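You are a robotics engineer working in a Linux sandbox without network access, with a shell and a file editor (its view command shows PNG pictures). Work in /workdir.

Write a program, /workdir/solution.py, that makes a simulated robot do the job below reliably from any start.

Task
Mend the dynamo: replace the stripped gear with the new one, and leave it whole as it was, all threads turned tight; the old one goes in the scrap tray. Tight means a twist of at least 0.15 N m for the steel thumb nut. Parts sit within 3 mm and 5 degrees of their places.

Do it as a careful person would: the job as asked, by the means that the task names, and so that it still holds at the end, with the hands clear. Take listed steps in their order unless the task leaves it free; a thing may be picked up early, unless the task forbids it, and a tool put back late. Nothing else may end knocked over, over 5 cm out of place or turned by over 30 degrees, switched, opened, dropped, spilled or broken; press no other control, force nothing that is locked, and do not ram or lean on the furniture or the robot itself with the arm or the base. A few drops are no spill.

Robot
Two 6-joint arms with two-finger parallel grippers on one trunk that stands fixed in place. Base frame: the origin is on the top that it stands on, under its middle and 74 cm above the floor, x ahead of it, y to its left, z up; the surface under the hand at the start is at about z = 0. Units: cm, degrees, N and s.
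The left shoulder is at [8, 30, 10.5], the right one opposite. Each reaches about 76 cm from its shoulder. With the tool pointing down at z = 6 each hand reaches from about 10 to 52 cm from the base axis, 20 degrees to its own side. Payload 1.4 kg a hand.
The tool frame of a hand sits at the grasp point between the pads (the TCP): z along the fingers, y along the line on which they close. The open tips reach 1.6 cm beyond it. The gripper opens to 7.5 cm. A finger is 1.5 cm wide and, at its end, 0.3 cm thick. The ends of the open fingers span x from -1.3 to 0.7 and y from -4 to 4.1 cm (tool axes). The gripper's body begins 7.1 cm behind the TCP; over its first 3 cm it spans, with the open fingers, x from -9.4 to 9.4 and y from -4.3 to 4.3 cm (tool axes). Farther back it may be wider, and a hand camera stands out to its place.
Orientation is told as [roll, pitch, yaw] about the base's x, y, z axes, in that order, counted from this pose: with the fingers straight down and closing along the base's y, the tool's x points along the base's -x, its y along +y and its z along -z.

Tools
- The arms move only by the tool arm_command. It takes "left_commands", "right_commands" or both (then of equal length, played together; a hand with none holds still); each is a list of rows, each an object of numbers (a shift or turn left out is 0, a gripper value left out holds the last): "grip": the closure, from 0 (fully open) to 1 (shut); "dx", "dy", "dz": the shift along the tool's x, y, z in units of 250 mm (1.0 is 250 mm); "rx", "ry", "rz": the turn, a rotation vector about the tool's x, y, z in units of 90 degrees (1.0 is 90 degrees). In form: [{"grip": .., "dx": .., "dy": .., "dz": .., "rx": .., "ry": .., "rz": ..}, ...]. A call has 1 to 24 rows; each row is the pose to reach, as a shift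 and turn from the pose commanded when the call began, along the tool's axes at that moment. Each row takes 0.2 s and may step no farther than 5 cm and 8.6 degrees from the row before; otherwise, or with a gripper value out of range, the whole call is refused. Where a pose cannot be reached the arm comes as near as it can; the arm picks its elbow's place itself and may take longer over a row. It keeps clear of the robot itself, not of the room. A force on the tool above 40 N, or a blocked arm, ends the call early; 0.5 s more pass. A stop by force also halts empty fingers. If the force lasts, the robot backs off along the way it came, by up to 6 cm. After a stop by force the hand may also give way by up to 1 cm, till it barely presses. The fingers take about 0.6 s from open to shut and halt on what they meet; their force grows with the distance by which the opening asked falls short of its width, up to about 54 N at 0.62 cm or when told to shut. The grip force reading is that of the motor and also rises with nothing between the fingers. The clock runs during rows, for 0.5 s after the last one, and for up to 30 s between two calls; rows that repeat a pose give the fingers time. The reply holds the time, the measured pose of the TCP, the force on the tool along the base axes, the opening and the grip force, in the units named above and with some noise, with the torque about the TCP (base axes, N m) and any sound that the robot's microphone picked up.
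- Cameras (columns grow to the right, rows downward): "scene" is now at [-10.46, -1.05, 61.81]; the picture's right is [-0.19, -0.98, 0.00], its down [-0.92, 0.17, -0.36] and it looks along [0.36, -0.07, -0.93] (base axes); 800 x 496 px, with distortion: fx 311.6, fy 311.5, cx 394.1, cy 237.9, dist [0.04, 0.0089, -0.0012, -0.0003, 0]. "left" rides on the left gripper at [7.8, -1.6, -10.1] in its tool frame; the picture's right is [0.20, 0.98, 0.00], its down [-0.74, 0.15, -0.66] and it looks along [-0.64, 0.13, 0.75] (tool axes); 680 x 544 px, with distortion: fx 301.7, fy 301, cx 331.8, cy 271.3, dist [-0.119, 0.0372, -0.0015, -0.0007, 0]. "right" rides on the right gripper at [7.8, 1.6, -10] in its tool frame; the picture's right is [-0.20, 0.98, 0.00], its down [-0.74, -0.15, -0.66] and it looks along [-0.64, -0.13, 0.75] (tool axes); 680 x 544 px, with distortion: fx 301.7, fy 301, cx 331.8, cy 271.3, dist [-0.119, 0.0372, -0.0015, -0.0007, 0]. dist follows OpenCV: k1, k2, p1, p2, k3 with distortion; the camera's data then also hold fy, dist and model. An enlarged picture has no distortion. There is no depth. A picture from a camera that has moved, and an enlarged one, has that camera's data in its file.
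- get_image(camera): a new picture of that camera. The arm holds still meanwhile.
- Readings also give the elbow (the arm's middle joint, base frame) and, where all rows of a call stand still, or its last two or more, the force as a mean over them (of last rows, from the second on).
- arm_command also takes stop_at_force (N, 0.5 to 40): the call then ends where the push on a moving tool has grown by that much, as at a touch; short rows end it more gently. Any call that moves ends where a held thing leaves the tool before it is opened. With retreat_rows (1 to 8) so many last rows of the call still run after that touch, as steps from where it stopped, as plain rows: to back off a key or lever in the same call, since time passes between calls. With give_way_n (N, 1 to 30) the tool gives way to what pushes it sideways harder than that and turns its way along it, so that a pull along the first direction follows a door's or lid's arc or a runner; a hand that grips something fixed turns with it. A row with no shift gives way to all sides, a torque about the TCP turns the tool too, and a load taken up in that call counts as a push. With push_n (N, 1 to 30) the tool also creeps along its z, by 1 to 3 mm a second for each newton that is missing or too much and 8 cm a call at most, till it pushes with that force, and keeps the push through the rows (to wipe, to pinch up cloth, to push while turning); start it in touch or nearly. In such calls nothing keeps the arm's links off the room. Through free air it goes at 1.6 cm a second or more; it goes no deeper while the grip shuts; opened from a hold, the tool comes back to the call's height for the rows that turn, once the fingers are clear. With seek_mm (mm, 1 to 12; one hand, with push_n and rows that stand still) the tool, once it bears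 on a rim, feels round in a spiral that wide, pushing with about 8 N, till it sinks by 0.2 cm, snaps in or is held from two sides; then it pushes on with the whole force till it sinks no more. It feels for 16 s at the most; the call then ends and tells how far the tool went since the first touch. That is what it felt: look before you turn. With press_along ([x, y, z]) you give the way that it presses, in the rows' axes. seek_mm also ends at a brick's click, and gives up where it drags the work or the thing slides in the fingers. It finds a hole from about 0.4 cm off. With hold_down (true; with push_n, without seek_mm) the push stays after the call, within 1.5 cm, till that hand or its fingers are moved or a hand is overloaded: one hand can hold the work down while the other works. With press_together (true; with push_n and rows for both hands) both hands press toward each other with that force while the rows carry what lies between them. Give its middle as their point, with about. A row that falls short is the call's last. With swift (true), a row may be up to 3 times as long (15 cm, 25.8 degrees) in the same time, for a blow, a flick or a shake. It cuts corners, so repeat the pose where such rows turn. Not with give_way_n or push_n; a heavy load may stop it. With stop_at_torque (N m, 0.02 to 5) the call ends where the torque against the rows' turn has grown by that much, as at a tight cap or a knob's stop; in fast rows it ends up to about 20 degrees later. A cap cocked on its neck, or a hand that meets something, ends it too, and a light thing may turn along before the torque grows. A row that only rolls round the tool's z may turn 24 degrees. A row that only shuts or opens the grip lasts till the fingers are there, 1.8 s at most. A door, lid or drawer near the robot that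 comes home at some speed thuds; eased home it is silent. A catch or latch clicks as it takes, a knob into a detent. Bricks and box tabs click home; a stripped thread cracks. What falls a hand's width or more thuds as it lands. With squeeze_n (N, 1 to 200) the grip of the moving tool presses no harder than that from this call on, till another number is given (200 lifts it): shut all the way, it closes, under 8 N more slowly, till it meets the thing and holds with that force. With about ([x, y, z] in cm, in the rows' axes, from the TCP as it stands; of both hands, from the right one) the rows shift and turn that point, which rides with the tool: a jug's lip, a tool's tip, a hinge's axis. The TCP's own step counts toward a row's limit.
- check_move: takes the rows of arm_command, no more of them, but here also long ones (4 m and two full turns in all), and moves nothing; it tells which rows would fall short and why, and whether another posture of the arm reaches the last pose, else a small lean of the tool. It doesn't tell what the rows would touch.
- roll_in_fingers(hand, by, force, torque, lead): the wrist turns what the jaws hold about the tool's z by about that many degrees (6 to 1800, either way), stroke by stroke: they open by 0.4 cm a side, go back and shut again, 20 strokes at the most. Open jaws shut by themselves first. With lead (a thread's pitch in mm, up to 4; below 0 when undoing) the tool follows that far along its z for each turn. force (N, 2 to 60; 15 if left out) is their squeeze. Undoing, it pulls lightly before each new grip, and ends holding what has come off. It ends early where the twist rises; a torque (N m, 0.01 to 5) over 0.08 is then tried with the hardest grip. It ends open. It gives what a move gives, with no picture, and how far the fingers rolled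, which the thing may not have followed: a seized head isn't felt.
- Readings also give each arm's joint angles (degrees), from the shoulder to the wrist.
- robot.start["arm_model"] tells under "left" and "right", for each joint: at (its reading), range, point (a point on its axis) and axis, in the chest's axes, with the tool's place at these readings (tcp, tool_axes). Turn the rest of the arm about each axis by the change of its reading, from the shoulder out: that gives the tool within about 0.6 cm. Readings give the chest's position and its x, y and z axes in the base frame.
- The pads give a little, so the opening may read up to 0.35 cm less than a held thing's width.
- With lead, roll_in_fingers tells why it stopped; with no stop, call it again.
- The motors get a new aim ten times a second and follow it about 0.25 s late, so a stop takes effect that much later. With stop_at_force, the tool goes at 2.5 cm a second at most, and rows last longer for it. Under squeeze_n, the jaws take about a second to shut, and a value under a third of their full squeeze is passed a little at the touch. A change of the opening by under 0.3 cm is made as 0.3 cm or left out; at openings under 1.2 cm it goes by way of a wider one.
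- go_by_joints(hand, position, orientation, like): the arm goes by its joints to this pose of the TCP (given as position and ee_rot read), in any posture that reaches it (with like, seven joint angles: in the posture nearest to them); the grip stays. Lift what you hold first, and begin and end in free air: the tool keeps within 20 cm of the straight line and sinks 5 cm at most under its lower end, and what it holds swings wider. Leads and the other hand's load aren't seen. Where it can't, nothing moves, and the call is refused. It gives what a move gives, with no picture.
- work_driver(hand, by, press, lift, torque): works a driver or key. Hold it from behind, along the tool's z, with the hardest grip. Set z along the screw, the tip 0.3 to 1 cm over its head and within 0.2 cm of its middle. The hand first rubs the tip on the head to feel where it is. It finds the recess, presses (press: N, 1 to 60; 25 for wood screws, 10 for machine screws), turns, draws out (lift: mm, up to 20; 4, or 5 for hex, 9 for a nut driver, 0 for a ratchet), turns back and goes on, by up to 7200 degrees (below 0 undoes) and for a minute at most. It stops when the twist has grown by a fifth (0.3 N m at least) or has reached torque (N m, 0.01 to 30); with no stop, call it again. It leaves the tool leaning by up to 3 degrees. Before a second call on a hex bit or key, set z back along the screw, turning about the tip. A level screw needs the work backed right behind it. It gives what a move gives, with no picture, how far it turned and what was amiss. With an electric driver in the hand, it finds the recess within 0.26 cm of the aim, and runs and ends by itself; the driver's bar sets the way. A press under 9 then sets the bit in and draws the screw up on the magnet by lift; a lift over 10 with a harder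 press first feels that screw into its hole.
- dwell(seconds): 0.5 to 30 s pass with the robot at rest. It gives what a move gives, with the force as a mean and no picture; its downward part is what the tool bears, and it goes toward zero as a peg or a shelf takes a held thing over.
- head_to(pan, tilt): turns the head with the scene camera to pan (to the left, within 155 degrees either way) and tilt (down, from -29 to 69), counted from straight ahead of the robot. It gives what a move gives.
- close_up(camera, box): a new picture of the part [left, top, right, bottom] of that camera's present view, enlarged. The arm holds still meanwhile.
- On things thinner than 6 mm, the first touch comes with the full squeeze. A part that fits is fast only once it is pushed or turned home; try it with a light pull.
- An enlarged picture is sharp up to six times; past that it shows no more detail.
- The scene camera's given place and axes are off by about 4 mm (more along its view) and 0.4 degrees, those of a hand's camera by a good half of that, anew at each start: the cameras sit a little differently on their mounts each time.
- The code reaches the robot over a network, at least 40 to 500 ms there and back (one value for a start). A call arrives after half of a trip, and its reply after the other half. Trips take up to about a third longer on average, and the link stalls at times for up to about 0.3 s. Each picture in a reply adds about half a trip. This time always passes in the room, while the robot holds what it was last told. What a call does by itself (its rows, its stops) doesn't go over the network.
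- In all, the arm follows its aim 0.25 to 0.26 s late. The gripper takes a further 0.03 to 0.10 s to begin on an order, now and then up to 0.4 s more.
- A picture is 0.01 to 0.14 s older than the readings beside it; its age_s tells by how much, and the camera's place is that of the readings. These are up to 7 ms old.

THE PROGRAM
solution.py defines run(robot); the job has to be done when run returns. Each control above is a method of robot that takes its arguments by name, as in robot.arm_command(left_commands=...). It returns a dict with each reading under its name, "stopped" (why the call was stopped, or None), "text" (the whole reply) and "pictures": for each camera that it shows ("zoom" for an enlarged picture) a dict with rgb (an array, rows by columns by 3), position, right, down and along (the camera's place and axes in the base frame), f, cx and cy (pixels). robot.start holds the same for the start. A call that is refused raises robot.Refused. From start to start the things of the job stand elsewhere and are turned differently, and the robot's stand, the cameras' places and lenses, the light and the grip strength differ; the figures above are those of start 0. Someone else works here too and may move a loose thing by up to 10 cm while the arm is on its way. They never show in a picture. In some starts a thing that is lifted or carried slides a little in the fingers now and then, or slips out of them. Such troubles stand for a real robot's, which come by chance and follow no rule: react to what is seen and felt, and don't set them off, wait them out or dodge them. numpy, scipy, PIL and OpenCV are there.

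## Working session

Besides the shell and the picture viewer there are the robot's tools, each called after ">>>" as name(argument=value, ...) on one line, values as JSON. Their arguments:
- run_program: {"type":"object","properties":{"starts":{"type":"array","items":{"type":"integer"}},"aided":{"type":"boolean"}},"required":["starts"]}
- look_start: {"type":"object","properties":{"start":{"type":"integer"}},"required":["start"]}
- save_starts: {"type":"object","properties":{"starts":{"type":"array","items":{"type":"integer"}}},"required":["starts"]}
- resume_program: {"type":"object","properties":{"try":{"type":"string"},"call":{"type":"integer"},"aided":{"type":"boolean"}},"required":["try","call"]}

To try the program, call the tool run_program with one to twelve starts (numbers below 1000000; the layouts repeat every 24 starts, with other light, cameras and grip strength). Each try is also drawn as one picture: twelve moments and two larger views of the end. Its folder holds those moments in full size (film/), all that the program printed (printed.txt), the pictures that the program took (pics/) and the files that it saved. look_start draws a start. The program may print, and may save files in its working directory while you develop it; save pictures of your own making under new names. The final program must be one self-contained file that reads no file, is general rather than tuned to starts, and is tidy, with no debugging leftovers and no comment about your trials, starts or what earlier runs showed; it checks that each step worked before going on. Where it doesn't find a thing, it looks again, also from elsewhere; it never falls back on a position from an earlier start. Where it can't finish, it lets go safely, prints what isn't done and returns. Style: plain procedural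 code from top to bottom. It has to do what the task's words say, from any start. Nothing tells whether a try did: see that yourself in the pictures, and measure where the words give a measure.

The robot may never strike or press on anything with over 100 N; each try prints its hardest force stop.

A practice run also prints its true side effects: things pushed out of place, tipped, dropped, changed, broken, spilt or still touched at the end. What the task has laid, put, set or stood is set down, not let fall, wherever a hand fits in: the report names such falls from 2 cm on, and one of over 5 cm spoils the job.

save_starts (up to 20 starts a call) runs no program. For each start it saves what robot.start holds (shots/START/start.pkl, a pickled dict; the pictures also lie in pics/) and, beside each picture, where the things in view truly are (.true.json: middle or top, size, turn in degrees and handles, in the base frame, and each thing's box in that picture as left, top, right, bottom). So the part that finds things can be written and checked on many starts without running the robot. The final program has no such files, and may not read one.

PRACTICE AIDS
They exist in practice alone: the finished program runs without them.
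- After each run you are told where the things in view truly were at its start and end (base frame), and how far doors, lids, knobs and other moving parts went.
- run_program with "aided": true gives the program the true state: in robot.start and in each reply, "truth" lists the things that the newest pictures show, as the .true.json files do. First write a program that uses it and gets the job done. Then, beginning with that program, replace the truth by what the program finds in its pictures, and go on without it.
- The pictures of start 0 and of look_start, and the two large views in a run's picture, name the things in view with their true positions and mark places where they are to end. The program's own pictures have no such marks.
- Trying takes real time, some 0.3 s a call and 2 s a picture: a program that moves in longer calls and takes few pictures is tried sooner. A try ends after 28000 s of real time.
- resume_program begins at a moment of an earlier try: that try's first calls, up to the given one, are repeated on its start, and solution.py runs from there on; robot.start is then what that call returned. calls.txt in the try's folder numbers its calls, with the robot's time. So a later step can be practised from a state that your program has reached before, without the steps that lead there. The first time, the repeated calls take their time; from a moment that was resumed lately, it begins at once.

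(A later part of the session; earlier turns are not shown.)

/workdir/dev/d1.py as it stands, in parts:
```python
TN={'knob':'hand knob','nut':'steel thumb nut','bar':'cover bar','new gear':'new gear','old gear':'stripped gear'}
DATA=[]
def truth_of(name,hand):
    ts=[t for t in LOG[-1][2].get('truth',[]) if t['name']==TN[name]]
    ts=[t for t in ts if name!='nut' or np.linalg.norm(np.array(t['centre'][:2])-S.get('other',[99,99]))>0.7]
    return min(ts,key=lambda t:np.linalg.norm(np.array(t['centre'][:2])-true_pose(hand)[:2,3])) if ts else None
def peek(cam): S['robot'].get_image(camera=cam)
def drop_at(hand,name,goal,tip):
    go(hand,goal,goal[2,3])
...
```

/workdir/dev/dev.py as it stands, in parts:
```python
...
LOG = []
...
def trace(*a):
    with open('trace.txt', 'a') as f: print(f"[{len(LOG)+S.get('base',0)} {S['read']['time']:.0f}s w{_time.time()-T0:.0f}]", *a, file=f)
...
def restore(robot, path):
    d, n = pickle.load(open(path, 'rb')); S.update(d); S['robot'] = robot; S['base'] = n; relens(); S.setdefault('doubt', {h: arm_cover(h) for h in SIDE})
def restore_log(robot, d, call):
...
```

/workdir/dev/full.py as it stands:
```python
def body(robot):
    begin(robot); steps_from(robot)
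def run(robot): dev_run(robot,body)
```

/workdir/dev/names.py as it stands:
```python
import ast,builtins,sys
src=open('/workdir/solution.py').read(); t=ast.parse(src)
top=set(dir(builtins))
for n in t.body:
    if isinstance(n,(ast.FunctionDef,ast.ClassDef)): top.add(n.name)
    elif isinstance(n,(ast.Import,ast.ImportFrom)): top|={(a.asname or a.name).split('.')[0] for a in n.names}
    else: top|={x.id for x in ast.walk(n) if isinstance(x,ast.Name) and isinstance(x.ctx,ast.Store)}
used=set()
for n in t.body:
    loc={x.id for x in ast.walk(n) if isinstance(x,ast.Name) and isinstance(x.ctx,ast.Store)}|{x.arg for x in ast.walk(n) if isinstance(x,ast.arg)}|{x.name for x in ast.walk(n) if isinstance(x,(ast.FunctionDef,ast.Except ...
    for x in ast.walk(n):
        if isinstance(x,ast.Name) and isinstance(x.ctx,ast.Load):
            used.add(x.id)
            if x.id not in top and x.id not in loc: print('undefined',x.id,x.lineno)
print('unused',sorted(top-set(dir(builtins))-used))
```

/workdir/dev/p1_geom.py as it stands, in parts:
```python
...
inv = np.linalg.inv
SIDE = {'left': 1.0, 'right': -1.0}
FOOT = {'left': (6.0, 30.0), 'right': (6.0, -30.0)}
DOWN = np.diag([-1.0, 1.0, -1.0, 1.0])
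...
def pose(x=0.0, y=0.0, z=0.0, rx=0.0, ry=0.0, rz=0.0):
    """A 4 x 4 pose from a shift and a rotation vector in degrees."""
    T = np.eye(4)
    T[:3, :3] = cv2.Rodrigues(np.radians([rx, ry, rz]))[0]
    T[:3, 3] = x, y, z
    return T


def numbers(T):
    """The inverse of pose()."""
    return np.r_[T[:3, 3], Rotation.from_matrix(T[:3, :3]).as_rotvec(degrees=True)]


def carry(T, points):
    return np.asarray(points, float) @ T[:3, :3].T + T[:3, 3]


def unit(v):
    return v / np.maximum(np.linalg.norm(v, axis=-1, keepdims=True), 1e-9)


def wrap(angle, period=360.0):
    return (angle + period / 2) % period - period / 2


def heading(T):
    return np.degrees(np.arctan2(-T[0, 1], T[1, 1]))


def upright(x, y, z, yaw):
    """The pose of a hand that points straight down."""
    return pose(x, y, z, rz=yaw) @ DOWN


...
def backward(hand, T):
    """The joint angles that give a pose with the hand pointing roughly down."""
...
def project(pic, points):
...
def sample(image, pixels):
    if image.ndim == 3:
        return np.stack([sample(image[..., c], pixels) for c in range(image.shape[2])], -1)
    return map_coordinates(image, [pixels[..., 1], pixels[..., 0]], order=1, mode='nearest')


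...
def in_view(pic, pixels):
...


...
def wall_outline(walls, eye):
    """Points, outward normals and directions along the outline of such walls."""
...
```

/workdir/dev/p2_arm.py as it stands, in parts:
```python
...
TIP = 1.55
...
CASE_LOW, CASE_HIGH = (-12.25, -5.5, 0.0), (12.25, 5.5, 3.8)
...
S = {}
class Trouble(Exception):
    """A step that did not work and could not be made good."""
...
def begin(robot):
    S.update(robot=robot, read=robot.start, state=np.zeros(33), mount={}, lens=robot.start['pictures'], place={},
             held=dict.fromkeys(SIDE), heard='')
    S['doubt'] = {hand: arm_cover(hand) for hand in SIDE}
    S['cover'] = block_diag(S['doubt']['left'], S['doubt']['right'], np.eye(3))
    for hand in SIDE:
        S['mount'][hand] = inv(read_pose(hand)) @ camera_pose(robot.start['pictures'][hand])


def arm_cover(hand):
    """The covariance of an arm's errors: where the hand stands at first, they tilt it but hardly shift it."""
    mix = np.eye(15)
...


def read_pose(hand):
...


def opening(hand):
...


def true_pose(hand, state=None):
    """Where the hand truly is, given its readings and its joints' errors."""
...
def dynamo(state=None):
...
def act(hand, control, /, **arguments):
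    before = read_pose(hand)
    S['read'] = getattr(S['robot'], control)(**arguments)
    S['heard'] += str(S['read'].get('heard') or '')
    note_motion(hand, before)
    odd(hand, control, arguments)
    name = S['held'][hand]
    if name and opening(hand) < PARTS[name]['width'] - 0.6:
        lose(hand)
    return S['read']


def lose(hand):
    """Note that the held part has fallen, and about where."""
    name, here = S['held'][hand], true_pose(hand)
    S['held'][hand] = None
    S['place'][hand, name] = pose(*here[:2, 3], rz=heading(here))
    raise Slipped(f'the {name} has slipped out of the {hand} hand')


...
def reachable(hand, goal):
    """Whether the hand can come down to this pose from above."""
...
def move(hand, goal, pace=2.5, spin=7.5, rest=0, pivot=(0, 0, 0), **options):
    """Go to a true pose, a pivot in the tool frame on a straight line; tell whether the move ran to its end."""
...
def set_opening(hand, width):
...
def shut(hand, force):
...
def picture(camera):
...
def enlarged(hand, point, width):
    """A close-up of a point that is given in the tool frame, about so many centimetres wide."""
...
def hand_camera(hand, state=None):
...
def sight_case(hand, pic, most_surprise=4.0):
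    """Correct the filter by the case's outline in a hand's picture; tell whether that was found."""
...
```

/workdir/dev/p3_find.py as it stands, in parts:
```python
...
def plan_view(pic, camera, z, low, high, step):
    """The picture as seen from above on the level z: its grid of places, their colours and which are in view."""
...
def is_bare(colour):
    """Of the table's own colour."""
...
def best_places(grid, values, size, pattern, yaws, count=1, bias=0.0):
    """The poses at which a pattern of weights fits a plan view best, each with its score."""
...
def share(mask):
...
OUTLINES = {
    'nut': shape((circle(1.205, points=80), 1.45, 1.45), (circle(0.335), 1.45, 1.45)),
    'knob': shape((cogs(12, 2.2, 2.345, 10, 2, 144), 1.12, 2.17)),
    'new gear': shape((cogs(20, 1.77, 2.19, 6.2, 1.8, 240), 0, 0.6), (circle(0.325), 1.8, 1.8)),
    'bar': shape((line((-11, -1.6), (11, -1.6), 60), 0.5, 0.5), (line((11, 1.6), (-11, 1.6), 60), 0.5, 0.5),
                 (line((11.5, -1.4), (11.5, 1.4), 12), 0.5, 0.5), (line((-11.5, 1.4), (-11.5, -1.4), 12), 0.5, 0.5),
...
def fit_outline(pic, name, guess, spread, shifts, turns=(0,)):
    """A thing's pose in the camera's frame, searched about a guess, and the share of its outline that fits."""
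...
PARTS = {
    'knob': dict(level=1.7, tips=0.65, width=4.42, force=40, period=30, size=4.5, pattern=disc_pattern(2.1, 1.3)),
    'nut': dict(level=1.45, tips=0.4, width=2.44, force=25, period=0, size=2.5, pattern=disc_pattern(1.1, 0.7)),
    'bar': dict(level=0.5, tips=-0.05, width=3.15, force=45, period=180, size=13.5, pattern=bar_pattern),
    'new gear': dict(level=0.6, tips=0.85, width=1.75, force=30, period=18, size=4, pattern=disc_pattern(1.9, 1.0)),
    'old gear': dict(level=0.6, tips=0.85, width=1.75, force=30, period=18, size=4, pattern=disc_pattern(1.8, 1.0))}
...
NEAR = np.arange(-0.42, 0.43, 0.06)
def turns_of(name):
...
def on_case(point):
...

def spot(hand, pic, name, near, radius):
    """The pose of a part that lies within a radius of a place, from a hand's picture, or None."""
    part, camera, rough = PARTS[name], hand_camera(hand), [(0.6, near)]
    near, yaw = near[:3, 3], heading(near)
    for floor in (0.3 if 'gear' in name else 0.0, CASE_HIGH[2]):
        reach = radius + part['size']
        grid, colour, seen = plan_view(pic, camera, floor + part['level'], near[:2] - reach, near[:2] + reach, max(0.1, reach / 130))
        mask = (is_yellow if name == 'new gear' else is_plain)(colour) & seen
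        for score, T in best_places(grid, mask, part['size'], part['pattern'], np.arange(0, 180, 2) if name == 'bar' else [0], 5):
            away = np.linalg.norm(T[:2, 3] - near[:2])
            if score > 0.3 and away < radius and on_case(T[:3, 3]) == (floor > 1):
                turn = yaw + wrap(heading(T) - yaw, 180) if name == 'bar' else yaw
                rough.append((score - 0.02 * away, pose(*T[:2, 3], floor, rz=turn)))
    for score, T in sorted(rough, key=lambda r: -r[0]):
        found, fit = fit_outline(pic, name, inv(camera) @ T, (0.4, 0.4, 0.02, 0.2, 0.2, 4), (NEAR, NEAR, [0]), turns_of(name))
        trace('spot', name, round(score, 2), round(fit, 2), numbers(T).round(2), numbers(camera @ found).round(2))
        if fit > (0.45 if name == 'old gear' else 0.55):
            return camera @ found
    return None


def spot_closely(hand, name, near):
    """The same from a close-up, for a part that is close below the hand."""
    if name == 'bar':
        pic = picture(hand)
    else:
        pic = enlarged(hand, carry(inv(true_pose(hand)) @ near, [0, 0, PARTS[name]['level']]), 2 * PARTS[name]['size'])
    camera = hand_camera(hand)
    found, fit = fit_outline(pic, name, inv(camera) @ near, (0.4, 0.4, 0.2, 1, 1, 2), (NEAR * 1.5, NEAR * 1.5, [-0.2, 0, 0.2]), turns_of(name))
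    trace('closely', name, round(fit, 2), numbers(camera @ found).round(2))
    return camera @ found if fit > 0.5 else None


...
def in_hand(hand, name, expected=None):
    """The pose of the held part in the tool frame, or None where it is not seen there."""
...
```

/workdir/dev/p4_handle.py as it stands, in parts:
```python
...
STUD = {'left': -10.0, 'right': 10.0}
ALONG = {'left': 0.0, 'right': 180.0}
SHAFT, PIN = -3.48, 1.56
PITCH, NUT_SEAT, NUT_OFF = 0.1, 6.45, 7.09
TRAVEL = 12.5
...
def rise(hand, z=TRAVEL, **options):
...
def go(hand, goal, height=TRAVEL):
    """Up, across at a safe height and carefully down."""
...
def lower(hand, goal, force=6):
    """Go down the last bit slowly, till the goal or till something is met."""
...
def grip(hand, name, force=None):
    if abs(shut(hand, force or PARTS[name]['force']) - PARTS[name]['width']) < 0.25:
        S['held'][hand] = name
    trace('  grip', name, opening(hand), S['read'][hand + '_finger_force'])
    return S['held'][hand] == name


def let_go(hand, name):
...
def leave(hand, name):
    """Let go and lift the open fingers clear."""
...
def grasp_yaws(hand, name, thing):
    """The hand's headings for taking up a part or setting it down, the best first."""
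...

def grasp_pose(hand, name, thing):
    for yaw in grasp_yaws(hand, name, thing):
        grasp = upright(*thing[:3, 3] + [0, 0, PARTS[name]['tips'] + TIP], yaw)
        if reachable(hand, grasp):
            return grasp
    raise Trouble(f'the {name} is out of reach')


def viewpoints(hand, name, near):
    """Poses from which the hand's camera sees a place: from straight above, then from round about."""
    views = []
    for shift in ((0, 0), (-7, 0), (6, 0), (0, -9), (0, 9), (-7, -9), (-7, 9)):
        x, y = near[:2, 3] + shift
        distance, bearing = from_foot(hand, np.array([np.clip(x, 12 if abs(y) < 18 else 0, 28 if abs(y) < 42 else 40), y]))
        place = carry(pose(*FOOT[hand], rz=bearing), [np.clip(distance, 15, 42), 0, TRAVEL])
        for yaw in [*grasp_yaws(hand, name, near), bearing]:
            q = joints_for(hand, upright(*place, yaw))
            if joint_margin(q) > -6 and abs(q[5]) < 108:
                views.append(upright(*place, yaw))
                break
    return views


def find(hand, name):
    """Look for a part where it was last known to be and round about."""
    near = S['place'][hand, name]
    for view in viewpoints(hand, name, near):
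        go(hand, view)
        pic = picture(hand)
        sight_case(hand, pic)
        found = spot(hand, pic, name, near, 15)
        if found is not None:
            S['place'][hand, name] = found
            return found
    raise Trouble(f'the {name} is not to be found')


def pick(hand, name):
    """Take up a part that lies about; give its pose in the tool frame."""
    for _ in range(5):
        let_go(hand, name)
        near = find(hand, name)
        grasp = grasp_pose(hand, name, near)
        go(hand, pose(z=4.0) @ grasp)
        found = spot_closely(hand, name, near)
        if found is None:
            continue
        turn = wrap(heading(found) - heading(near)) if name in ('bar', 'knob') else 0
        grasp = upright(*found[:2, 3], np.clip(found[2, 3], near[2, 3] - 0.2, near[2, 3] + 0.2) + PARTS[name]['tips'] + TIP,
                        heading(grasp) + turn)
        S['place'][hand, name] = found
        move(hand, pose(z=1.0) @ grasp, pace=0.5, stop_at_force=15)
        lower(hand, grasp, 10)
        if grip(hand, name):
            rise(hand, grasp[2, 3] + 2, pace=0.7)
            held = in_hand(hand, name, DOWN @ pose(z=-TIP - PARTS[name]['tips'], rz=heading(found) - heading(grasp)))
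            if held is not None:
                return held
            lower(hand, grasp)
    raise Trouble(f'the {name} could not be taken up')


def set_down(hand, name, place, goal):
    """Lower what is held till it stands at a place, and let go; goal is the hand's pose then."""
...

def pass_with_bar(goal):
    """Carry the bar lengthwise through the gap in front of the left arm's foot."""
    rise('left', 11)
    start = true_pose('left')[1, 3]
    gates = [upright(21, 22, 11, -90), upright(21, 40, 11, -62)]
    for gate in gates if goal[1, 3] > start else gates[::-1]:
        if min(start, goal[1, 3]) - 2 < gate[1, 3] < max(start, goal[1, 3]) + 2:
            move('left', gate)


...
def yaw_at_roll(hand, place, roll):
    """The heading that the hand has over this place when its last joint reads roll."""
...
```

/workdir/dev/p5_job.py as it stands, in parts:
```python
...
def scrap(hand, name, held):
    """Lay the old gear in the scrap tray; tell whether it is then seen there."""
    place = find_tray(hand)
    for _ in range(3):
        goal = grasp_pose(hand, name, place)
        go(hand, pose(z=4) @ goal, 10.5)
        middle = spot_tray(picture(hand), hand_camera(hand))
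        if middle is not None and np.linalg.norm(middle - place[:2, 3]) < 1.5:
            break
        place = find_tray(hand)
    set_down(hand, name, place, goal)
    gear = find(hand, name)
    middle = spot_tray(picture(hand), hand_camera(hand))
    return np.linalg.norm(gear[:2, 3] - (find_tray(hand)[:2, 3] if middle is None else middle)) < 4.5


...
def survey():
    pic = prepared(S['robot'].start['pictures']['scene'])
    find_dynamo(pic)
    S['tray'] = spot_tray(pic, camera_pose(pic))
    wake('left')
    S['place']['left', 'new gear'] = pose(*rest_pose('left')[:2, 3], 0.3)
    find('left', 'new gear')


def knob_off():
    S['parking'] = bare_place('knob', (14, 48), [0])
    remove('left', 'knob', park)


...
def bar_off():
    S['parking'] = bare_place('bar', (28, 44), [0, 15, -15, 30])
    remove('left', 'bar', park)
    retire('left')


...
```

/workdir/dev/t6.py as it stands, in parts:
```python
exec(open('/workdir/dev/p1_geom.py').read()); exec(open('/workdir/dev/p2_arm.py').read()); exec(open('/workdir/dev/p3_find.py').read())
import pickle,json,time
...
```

```bash
cd /workdir/dev; mkdir -p old/v028; cp p[0-9]_*.py old/v028/; cat > p3_more.py <<'E'


# ---------------------------------------------------------------- recognising a part that has fallen

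# The parts as stacks of cylinders (radius, low, high) with further rings on their faces (radius, level); the level
# of the waist, which is the middle of the widest cylinder, and the size of the smallest detail that counts.
SOLIDS = {
    'nut': dict(stack=[(0.75, 0, 0.4), (1.21, 0.6, 1.45)], rings=[(0.335, 0), (0.335, 1.45)], waist=1.0, grain=0.08),
    'knob': dict(stack=[(1.0, 0, 0.8), (2.25, 1.05, 2.1)], rings=[(0.36, 0), (1.4, 2.25)], waist=1.55, grain=0.15),
    'new gear': dict(stack=[(0.875, 0.6, 1.8), (1.98, 0, 0.6)], rings=[(0.325, 0), (0.325, 1.8)], waist=0.3, grain=0.17),
    'bar': dict(waist=0.5, grain=0.22)}
SOLIDS['old gear'] = SOLIDS['new gear']
FIELD = 64


def lean_of(T):
    return np.degrees(np.arccos(np.clip(T[2, 2], -1, 1)))


def attitudes(name, yaw):
    if name == 'bar':
        return [pose(rz=yaw + turn) @ pose(ry=pitch) for turn in range(-88, 90, 4) for pitch in (0, 8, -8, 17, -17)]
    return [pose(rz=azimuth) @ pose(ry=lean) for lean in (0, 20, 40, 65, 90, 115, 140, 160, 180)
            for azimuth in np.linspace(0, 360, int(1 + 18 * np.sin(np.radians(lean))), endpoint=False)]


def solid_outline(name, eye):
    """Points and directions along those edges of a part that an eye sees, with the part's waist as origin."""
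    solid, parts = SOLIDS[name], []
    eye = eye + [0, 0, solid['waist']]
    if name == 'bar':
        points, _, along = wall_outline(OUTLINES[name], eye)
        return points - [0, 0, solid['waist']], along
    for radius, level in [(r, z) for r, *levels in solid['stack'] for z in levels] + solid['rings']:
        a = np.linspace(0, 2 * np.pi, int(3.2 * radius / solid['grain']), endpoint=False)
        parts.append(np.stack([radius * np.cos(a), radius * np.sin(a), level + 0 * a, -np.sin(a), np.cos(a), 0 * a], 1))
    for radius, low, high in solid['stack']:
        z = np.arange(low + solid['grain'], high, 2 * solid['grain'])
        for side in (-1, 1) if np.hypot(*eye[:2]) > 0.3 * abs(eye[2]) else ():
            a = np.arctan2(eye[1], eye[0]) + side * np.arccos(min(radius / np.hypot(*eye[:2]), 1))
            parts.append(np.stack(np.broadcast_arrays(radius * np.cos(a), radius * np.sin(a), z, 0, 0, 1), 1))
    points, along = np.hsplit(np.vstack(parts), 2)
    rays = points[:, None] + unit(eye - points)[:, None] * np.geomspace(0.1, 4, 14)[:, None]
    out, up = np.hypot(rays[..., 0], rays[..., 1]), rays[..., 2]
    hidden = np.any([(out < r - 0.01) & (up > low + 0.01) & (up < high - 0.01) for r, low, high in solid['stack']], (0, 2))
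    return points[~hidden] - [0, 0, solid['waist']], along[~hidden]


def edge_view(hand, name, point):
    """A close-up, redrawn as if the camera faced a point, as a field of the doubled directions of the edges
    that lie next to the part's colour."""
    grain, camera = SOLIDS[name]['grain'], hand_camera(hand)
    pic = picture(hand) if name == 'bar' else enlarged(hand, carry(inv(true_pose(hand)), point), 2.3 * FIELD * grain)
    turn = Rotation.align_vectors([point - camera[:3, 3]], [camera[:3, 2]])[0].as_rotvec(degrees=True)
    T = pose(*camera[:3, 3], *turn) @ pose(*-camera[:3, 3]) @ camera
    f = np.linalg.norm(point - camera[:3, 3]) / grain
    x, y = np.meshgrid(*[np.arange(-FIELD, FIELD) / f] * 2)
    rays = carry(inv(camera) @ T, np.stack([x, y, 1 + 0 * x], -1))
    pixels = project(pic, rays)
    down, right = np.gradient(sample(cv2.GaussianBlur(pic['tone'], (0, 0), 0.7 * pic['f'] / f), pixels), axis=(0, 1))
    field = np.sum((right + 1j * down) ** 2, -1) * in_view(pic, pixels)
    coloured = colour_of(name)(sample(pic['soft'], pixels))
    near = np.minimum(4 * cv2.GaussianBlur(coloured.astype(np.float32), (0, 0), 2.5), 1)
    return dict(f=f, cx=FIELD, cy=FIELD, back=inv(T), field=near * field / (np.abs(field) + 0.0016))


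def template(view, name, T):
    """The pixels of a part's edges in a view, the weights that the field gets there, and the score due to chance."""
    T = view['back'] @ T
    points, along = solid_outline(name, inv(T)[:3, 3])
    at = project(view, carry(T, points))
    tangent = (project(view, carry(T, points + SOLIDS[name]['grain'] * along)) - at) @ [1, 1j]
    crowd = np.exp(-np.sum((at[:, None] - at) ** 2, -1) / 4) @ np.abs(tangent)
    weights = -np.conj(tangent ** 2) / (np.abs(tangent) * crowd + 1e-9) / 55
    return at, weights, 0.25 * np.abs(weights).sum() + 0.04 * min(7 * np.hypot(*(inv(view['back']) @ T)[:2, 2]), 1)


def likeness(views, name, T):
    """How well a pose fits the views, each of which may be off a little."""
    shifts = np.stack(np.meshgrid(*[np.linspace(-2.4, 2.4, 9)] * 2), -1).reshape(-1, 2)
    strain = 0.5 * np.sum((shifts * min(SOLIDS[name]['grain'], 0.12)) ** 2, 1)
    scores = []
    for view in views:
        at, weights, chance = template(view, name, T)
        scores.append(np.max(np.real(sample(view['field'], at + shifts[:, None]) @ weights) - strain) - chance)
    return np.mean(scores)


def supported(name, points):
    """Whether a part can rest with its waist at these points: on the dynamo, or low beside it."""
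    beyond = (np.abs(carry(inv(dynamo()), points)[..., :2]) - CASE_HIGH[:2]).max(-1)
    return ((points[..., 2] > 4) | (beyond > -0.5)) & ((points[..., 2] < 3.3) | (beyond < PARTS[name]['size'] - 1.5))


def likely_poses(views, name, point, turns, levels, spread):
    """For each attitude and each level, the pose of a part's waist near them that fits the views best; the best first."""
    found, grain = [], SOLIDS[name]['grain']
    spectra = [np.fft.fft2(view['field']) for view in views]
    across = np.arange(-spread, spread, grain)
    for level, heights in levels:
        middle = np.r_[point[:2], level]
        grid = np.stack(np.meshgrid(across, across, heights), -1).reshape(-1, 3) + middle
        grid = grid[supported(name, grid)]
        cells = [np.round(project(view, carry(view['back'], grid))).astype(int).T % (2 * FIELD) for view in views]
        for turn in turns if len(grid) else ():
            total = 0
            for view, spectrum, (columns, rows) in zip(views, spectra, cells):
                at, weights, chance = template(view, name, pose(*middle) @ turn)
                kernel = np.zeros_like(spectrum)
                offsets = np.round(project(view, carry(view['back'], middle)) - at).astype(int) % (2 * FIELD)
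                np.add.at(kernel, (offsets[:, 1], offsets[:, 0]), weights)
                scores = np.fft.ifft2(spectrum * np.fft.fft2(kernel)).real - chance
                total += (scores + cv2.dilate(scores, np.ones((3 if grain > 0.1 else 5,) * 2)) * 3)[rows, columns]
            found.append((total.max(), pose(*grid[total.argmax()]) @ turn))
    return [T for _, T in sorted(found, key=lambda entry: -entry[0])]


def refined(views, name, T):
    """Climb from a pose to the one that fits best; give the score and the pose."""
    grain, best = SOLIDS[name]['grain'], likeness(views, name, T)
    steps = np.diag([grain, grain, 0.3, 8, 3, 1.5]) if name == 'bar' else np.diag([grain, grain, 0.3, 8, 8, 0])[:5]
    for step in [sign * scale * step for scale in (1, 1, 0.4, 0.4) for step in steps for sign in (1, -1)]:
        for _ in range(4):
            trial = pose(*step[:3]) @ T @ pose(0, 0, 0, *step[3:])
            score = likeness(views, name, trial)
            if score <= best:
                break
            best, T = score, trial
    return best, T


def best_pose(views, name, near):
    """The score and the pose of a part's waist that fit the views of a place best."""
    levels = [(level, np.arange(-1.25, 1.3, 0.25)) for level in (1.4, 4.2, 5.6, 8.2)]
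    distinct = []
    for T in likely_poses(views, name, near[:3, 3], attitudes(name, heading(near)), levels, min(38 * SOLIDS[name]['grain'], 5)):
        if len(distinct) < 5 and all(T[:3, 2] @ U[:3, 2] < 0.98 or np.linalg.norm((T - U)[:3, 3]) > 1 for U in distinct):
            distinct.append(T)
    return max((refined(views, name, T) for T in distinct), key=lambda fit: fit[0])


def waist_height(name, T):
    """How high a round part's waist lies above its lowest point."""
    solid = SOLIDS[name]
    return max(r * np.hypot(*T[:2, 2]) - (z - solid['waist']) * T[2, 2] for r, *levels in solid['stack'] for z in levels)
E
python3 - <<'E'
s=open('p3_find.py').read()
a=s.index("def spot(hand"); b=s.index("def spot_closely")
s=s[:a]+'''def colour_of(name):
    return is_yellow if name == 'new gear' else is_plain


def patches(hand, pic, name, near, radius):
    """Places within a radius of a pose that have a part's colour and size, each as a score and a pose."""
    part, found, yaw = PARTS[name], [], heading(near)
    near, reach = near[:2, 3], radius + part['size']
    for floor in (0.3 if 'gear' in name else 0.0, CASE_HIGH[2]):
        grid, colour, seen = plan_view(pic, hand_camera(hand), floor + part['level'], near - reach, near + reach, max(0.1, reach / 130))
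        yaws = np.arange(0, 180, 2) if name == 'bar' else [0]
        for score, T in best_places(grid, colour_of(name)(colour) & seen, part['size'], part['pattern'], yaws, 5):
            away = np.linalg.norm(T[:2, 3] - near)
            if score > 0.3 and away < radius and on_case(T[:3, 3]) == (floor > 1):
                turn = yaw + wrap(heading(T) - yaw, 180) if name == 'bar' else yaw
                found.append((score - 0.02 * away, pose(*T[:2, 3], floor, rz=turn)))
    return found


def spot(hand, pic, name, near):
    """The pose of a part that stands upright at or about a place, from a hand's picture, or None."""
    camera = hand_camera(hand)
    for score, T in sorted([(0.6, near)] + patches(hand, pic, name, near, 15), key=lambda patch: -patch[0]):
        found, fit = fit_outline(pic, name, inv(camera) @ T, (0.4, 0.4, 0.02, 0.2, 0.2, 4), (NEAR, NEAR, [0]), turns_of(name))
        trace('spot', name, round(score, 2), round(fit, 2), numbers(T).round(2), numbers(camera @ found).round(2))
        if fit > (0.45 if name == 'old gear' else 0.55):
            return camera @ found
    return None


'''+s[b:]
open('p3_find.py','w').write(s)

s=open('p2_arm.py').read()
s=s.replace("held=dict.fromkeys(SIDE), heard='')","held=dict.fromkeys(SIDE), span={}, fallen=set(), heard='')")
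s=s.replace("""    name = S['held'][hand]
    if name and opening(hand) < PARTS[name]['width'] - 0.6:
""","""    if S['held'][hand] and opening(hand) < S['span'][hand] - 0.6:
""")
s=s.replace("""    S['place'][hand, name] = pose(*here[:2, 3], rz=heading(here))
""","""    S['place'][hand, name] = pose(*here[:2, 3], rz=heading(here))
    S['fallen'].add((hand, name))
""")
open('p2_arm.py','w').write(s)

s=open('p4_handle.py').read()
s=s.replace("""        S['held'][hand] = name
    trace('  grip'""","""        S['held'][hand], S['span'][hand] = name, opening(hand)
    trace('  grip'""")
a=s.index("def grasp_pose"); b=s.index("def viewpoints")
s=s[:a]+'''def along_axis(thing, height, yaw):
    """The pose of a hand that points down a thing's axis, at a height above its foot."""
    lean = np.cross([0, 0, 1], thing[:3, 2]) * (lean_of(thing) > 3)
    return pose(*thing[:3, 3], *np.degrees(lean)) @ upright(0, 0, height, yaw)


def grasp_pose(hand, name, thing):
    for yaw in grasp_yaws(hand, name, thing):
        grasp = along_axis(thing, PARTS[name]['tips'] + TIP, yaw)
        if reachable(hand, grasp):
            return grasp
    raise Trouble(f'the {name} is out of reach')


'''+s[b:]
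a=s.index("def find(hand"); b=s.index("def pass_with_bar")
s=s[:a]+'''def find(hand, name):
    """Look for an upright part where it was last known to be and round about; give its pose, or None."""
    for view in viewpoints(hand, name, S['place'][hand, name]):
        go(hand, view)
        pic = picture(hand)
        sight_case(hand, pic)
        found = spot(hand, pic, name, S['place'][hand, name])
        if found is not None:
            S['place'][hand, name] = found
            return found
    return None


def inspect(hand, name, near):
    """Look at a place from three sides for a part in any attitude; give the pose of its waist, or None."""
    place, views = viewpoints(hand, name, near)[0][:3, 3], []
    point = np.r_[near[:2, 3], 5.5 if on_case(near[:3, 3]) else 1.5]
    for roll in np.array([-95, 0, 95]) * (1 if backward(hand, read_pose(hand))[5] * SIDE[hand] < 0 else -1):
        go(hand, upright(*place, yaw_at_roll(hand, place, roll)))
        sight_case(hand, picture(hand))
        views.append(edge_view(hand, name, point))
    score, waist = best_pose(views, name, near)
    others = [T for (owner, other), T in S['place'].items() if other == name and owner != hand]
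    others += [dynamo() @ pose(u) for u in {'nut': [-STUD[hand]], 'old gear': [LAST_GEAR]}.get(name, [])]
    trace('inspect', name, round(score, 2), waist[:3, 3].round(2), round(lean_of(waist)), truth_near(name, waist)); keep(hand, name, near, views, score, waist)
    return waist if score > 0.1 and all(np.linalg.norm((waist - T)[:2, 3]) > 1 for T in others) else None


def search(hand, name):
    """Look for a fallen part where it fell, and then at the likeliest places round about; give the pose of its waist."""
    near = S['place'][hand, name]
    waist, tried = inspect(hand, name, near), [near]
    for view in viewpoints(hand, name, near) * 2:
        if waist is not None:
            return waist
        go(hand, view)
        found = [(score, T) for score, T in patches(hand, picture(hand), name, near, 22)
                 if score > 0.2 and all(np.linalg.norm((T - U)[:2, 3]) > 2 for U in tried)]
        if found and len(tried) < 8:
            tried.append(max(found, key=lambda patch: patch[0])[1])
            waist = inspect(hand, name, tried[-1])
    raise Trouble(f'the {name} is not to be found')


def footprint(length, width):
    return lambda u, v: share((np.abs(u) < length / 2) & (np.abs(v) < width / 2) | (np.hypot(u, v) < 4.2))


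def bare_place(hand, length, width, liked, yaws):
    """A pose on the bare table beside an arm with so much room about it, near the place liked; y counts outward."""
    s = SIDE[hand]
    for x, y, yaw in ((25, 44, 90), (19, 44, 60), (28, 41, 90)):
        go(hand, upright(x, s * y, TRAVEL, s * yaw))
        grid, colour, seen = plan_view(picture(hand), hand_camera(hand), 0, (5, s * 46 - 16), (50, s * 46 + 16), 0.25)
        reach = np.linalg.norm(grid[..., :2] - FOOT[hand], axis=-1)
        bias = -0.003 * np.linalg.norm(grid[..., :2] * [1, s] - liked, axis=-1) - ((reach < 19) | (reach > 32) | (s * grid[..., 1] < 40))
        score, place = best_places(grid, is_bare(colour) & seen, 14, footprint(length, width), s * np.array(yaws), bias=bias)[0]
        trace('bare', length, round(score, 3), numbers(place).round(1))
        if score > 0.92:
            return place
    raise Trouble('there is no room on the table to lay a part down')


def most_tilt(name, waist):
    """How far a hand that holds a part on the table can tilt and keep its body clear."""
    return 37 + 4.6 * max(waist_height(name, waist), 0.9)


def across_waist(hand, name, waist, bench):
    """A grasp across a round part's waist; on the bench it leans the way the part does, so as to turn it far."""
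    lean, azimuth = lean_of(waist), np.degrees(np.arctan2(waist[1, 2], waist[0, 2]))
    liked = grasp_yaws(hand, name, waist)[0] if bench is None else heading(bench)
    yaws = azimuth + np.array([0, 180, 90, -90][:4 if abs(lean - 90) < 30 and bench is None else 2])
    for yaw in sorted(liked + np.arange(-180, 180, 30) if lean > 165 else yaws, key=lambda yaw: abs(wrap(yaw - liked))):
        tilt = min(most_tilt(name, waist), lean / 2) * (bench is not None and abs(wrap(yaw - liked)) < 25)
        height = max(0.55 + 0.01 * tilt - waist_height(name, waist), 0)
        grasp = (pose(*waist[:3, 3] + [0, 0, height], rz=yaw) @ pose(ry=tilt if abs(wrap(yaw - azimuth)) < 90 else -tilt)
                 @ upright(0, 0, TIP - 0.45, 0))
        if reachable(hand, grasp):
            return grasp
    raise Trouble(f'the {name} is out of reach')


def turn_up(hand, name, waist, bench):
    """Take a round part by its waist and set it down nearer to upright on a bare stretch of the table, the bench;
    give the bench's pose."""
    if bench is not None and np.linalg.norm((waist - bench)[:2, 3]) > 4:
        bench = None
    grasp = across_waist(hand, name, waist, bench)
    set_opening(hand, 4.2 if name == 'nut' else 6.4)
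    go(hand, pose(z=3.5) @ grasp)
    view = edge_view(hand, name, waist[:3, 3])
    seen = likely_poses([view], name, waist[:3, 3], [pose(*-waist[:3, 3]) @ waist], [(waist[2, 3], [0])], 0.8)
    trace('  closer', (seen[0] - waist)[:3, 3].round(2), numbers(grasp @ DOWN).round(1))
    grasp = seen[0] @ inv(waist) @ grasp
    move(hand, pose(z=1.2) @ grasp, pace=0.5, stop_at_force=15)
    lower(hand, grasp, 10)
    if shut(hand, PARTS[name]['force']) < 0.4:
        trace('  missed')
        return bench
    S['held'][hand], S['span'][hand] = name, opening(hand)
    held = inv(true_pose(hand)) @ seen[0]
    trace('  took', opening(hand), numbers(held).round(1))
    rise(hand, grasp[2, 3] + 2, pace=0.7)
    if bench is None:
        bench = bare_place(hand, 26, 8, (29, 43), [-30, -15, -45])
    options = [bench @ pose(ry=tilt) @ DOWN @ held for tilt in np.arange(-48, 49, 2)]
    options = [T for T in options if lean_of(T @ inv(held) @ DOWN) < most_tilt(name, T)]
    goal = min(options, key=lambda T: min(lean_of(T), 110) + 0.05 * lean_of(T @ inv(held) @ DOWN))
    goal[:3, 3] = bench[:3, 3] + [0, 0, waist_height(name, goal)]
    trace('  set at', round(lean_of(goal)), numbers(goal @ inv(held) @ DOWN).round(1))
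    go(hand, pose(z=2) @ goal @ inv(held), min(true_pose(hand)[2, 3] + 2, TRAVEL))
    lower(hand, pose(z=-0.5) @ goal @ inv(held))
    S['held'][hand], S['place'][hand, name] = None, bench
    set_opening(hand, min(opening(hand) + 1.8, 7.5))
    rise(hand, 8)
    return bench


def find_fallen(hand, name):
    """Find a part in any attitude, and turn it about upright if it is not; give the pose of its foot."""
    bench = None
    set_opening(hand, 7.5)
    for _ in range(7):
        waist = search(hand, name)
        S['place'][hand, name] = along_axis(waist, 0, heading(waist) if name == 'bar' else 0) @ DOWN @ pose(z=-SOLIDS[name]['waist'])
        if name == 'bar' or lean_of(waist) < 25:
            return S['place'][hand, name]
        S['place'][hand, name] = pose(*waist[:3, 3])
        bench = turn_up(hand, name, waist, bench)
    raise Trouble(f'the {name} could not be turned upright')


def pick(hand, name):
    """Take up a part that lies about; give its pose in the tool frame."""
    for _ in range(5):
        near = None if (hand, name) in S['fallen'] else find(hand, name)
        if near is None:
            near = find_fallen(hand, name)
        let_go(hand, name)
        grasp = grasp_pose(hand, name, near)
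        go(hand, grasp @ pose(z=-4.0))
        found = spot_closely(hand, name, near)
        if found is None:
            continue
        x, y, z, _, _, turn = numbers(inv(near) @ found)
        found = near @ pose(x, y, np.clip(z, -0.2, 0.2), rz=turn)
        grasp = found @ pose(rz=0 if name in ('bar', 'knob') else -turn) @ inv(near) @ grasp
        S['place'][hand, name] = found
        move(hand, grasp @ pose(z=-1.0), pace=0.5, stop_at_force=15)
        lower(hand, grasp, 10)
        if grip(hand, name):
            rise(hand, grasp[2, 3] + 2, pace=0.7)
            held = in_hand(hand, name, inv(grasp) @ found)
            if held is not None:
                S['fallen'].discard((hand, name))
                return held
            lower(hand, grasp)
        leave(hand, name)
    raise Trouble(f'the {name} could not be taken up')


def set_down(hand, name, place, goal):
    """Lower what is held till it stands at a place, and let go; goal is the hand's pose then."""
    go(hand, pose(z=1.2) @ goal, min(true_pose(hand)[2, 3], TRAVEL))
    lower(hand, pose(z=-0.45) @ goal)
    leave(hand, name)
    S['place'][hand, name] = place


'''+s[b:]
s=s.replace("SHAFT, PIN = -3.48, 1.56","SHAFT, PIN, LAST_GEAR = -3.48, 1.56, 4.5")
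open('p4_handle.py','w').write(s)

s=open('p5_job.py').read()
s=s.replace("bare_place('knob', (14, 48), [0])","bare_place('left', 0, 0, (14, 48), [0])").replace("bare_place('bar', (28, 44), [0, 15, -15, 30])","bare_place('left', 26, 5.6, (28, 44), [0, 15, -15, 30])")
s=s.replace("""    return np.linalg.norm(gear[:2, 3] -""","""    return gear is not None and np.linalg.norm(gear[:2, 3] -""")
s=s.replace("""    find('left', 'new gear')
""","""    if find('left', 'new gear') is None:
        raise Trouble('the new gear is not to be found')
""")
open('p5_job.py','w').write(s)

s=open('dev.py').read()
s=s.replace("S.setdefault('doubt', {h: arm_cover(h) for h in SIDE})","S.setdefault('doubt', {h: arm_cover(h) for h in SIDE}); S.setdefault('span', {}); S.setdefault('fallen', set())")
s+='''TN={'knob':'hand knob','nut':'steel thumb nut','bar':'cover bar','new gear':'new gear','old gear':'stripped gear'}
def truth_near(name, T):
    ts=[t for _,_,e in LOG[-6:] for t in e.get('truth',[]) if t['name']==TN[name] and e['pics']]
    if not ts: return None
    t=min(ts[::-1],key=lambda t:np.linalg.norm(np.array(t['centre'][:2])-T[:2,3])); return t['centre'],t['tilt']
def keep(hand,name,near,views,score,waist):
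    pickle.dump(dict(hand=hand,name=name,near=near,views=views,score=score,waist=waist,truth=truth_near(name,waist),state=S['state'],call=len(LOG)+S.get('base',0)),open(f"insp_{len(LOG)+S.get('base',0)}.pkl",'wb'))
'''
open('dev.py','w').write(s)
E
grep -n "=====" ../runs/027_start30/trace.txt | cut -c1-80; ./mk.sh full.py; python3 names.py
```

```text
1:[0 0s w0] ===== 0 finding the dynamo and the new gear
6:[11 16s w23] ===== 1 taking the knob off
15:[31 46s w64] ===== 2 taking the left nut off
54:[109 196s w299] ===== 3 taking the right nut off
91:[193 366s w545] ===== 4 taking the cover bar off
99:[217 404s w578] ===== 5 putting the stripped gear in the scrap tray
111:[243 436s w607] ===== 6 fitting the new gear
132:[287 484s w667] ===== 7 putting the cover bar back
147:[323 523s w707] ===== 8 screwing the left nut tight
195:[419 694s w886] ===== 9 screwing the right nut tight
244:[517 873s w1102] ===== 10 pressing the knob on
undefined DBG 694
unused ['os', 'restore', 'restore_log', 'run', 'truth', 'zoom_at']
```

```bash
cd /workdir/dev; ls; wc -l p*.py dev.py full.py d1.py; cat mk.sh
```

```text
d1.py
dev.py
ds.py
e1.py
e10.py
e11.py
e12.py
e13.py
e14.py
e15.py
e16.py
e17.py
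e18.py
e2.py
e3.py
e4.py
e5.py
e6.py
e7.py
e8.py
e9.py
full.py
kin.py
lg.py
lib0.py
mk.sh
mont.py
names.py
o.py
off.py
old
p1_geom.py
p2_arm.py
p3_find.py
p3_more.py
p4_handle.py
p5_job.py
t1.py
t10.py
t11.py
t12.py
t13.py
t14.py
t15.py
t16.py
t17.py
t2.py
t20.py
t21.py
t22.py
t23.py
t24.py
t25.py
t26.py
t27.py
t28.py
t29.py
t3.py
t30.py
t31.py
t32.py
t33.py
t34.py
t35.py
t36.py
t37.py
t4.py
t5.py
t6.py
t7.py
t8.py
t9.py
tmp.py
vis0.py
  222 p1_geom.py
  302 p2_arm.py
  288 p3_find.py
  145 p3_more.py
  435 p4_handle.py
  354 p5_job.py
   74 dev.py
    3 full.py
   52 d1.py
 1875 total
#!/bin/bash
cd /workdir/dev; cat p[0-9]_*.py dev.py "$@" > ../solution.py; python3 -c "import ast;ast.parse(open('../solution.py').read())"
```

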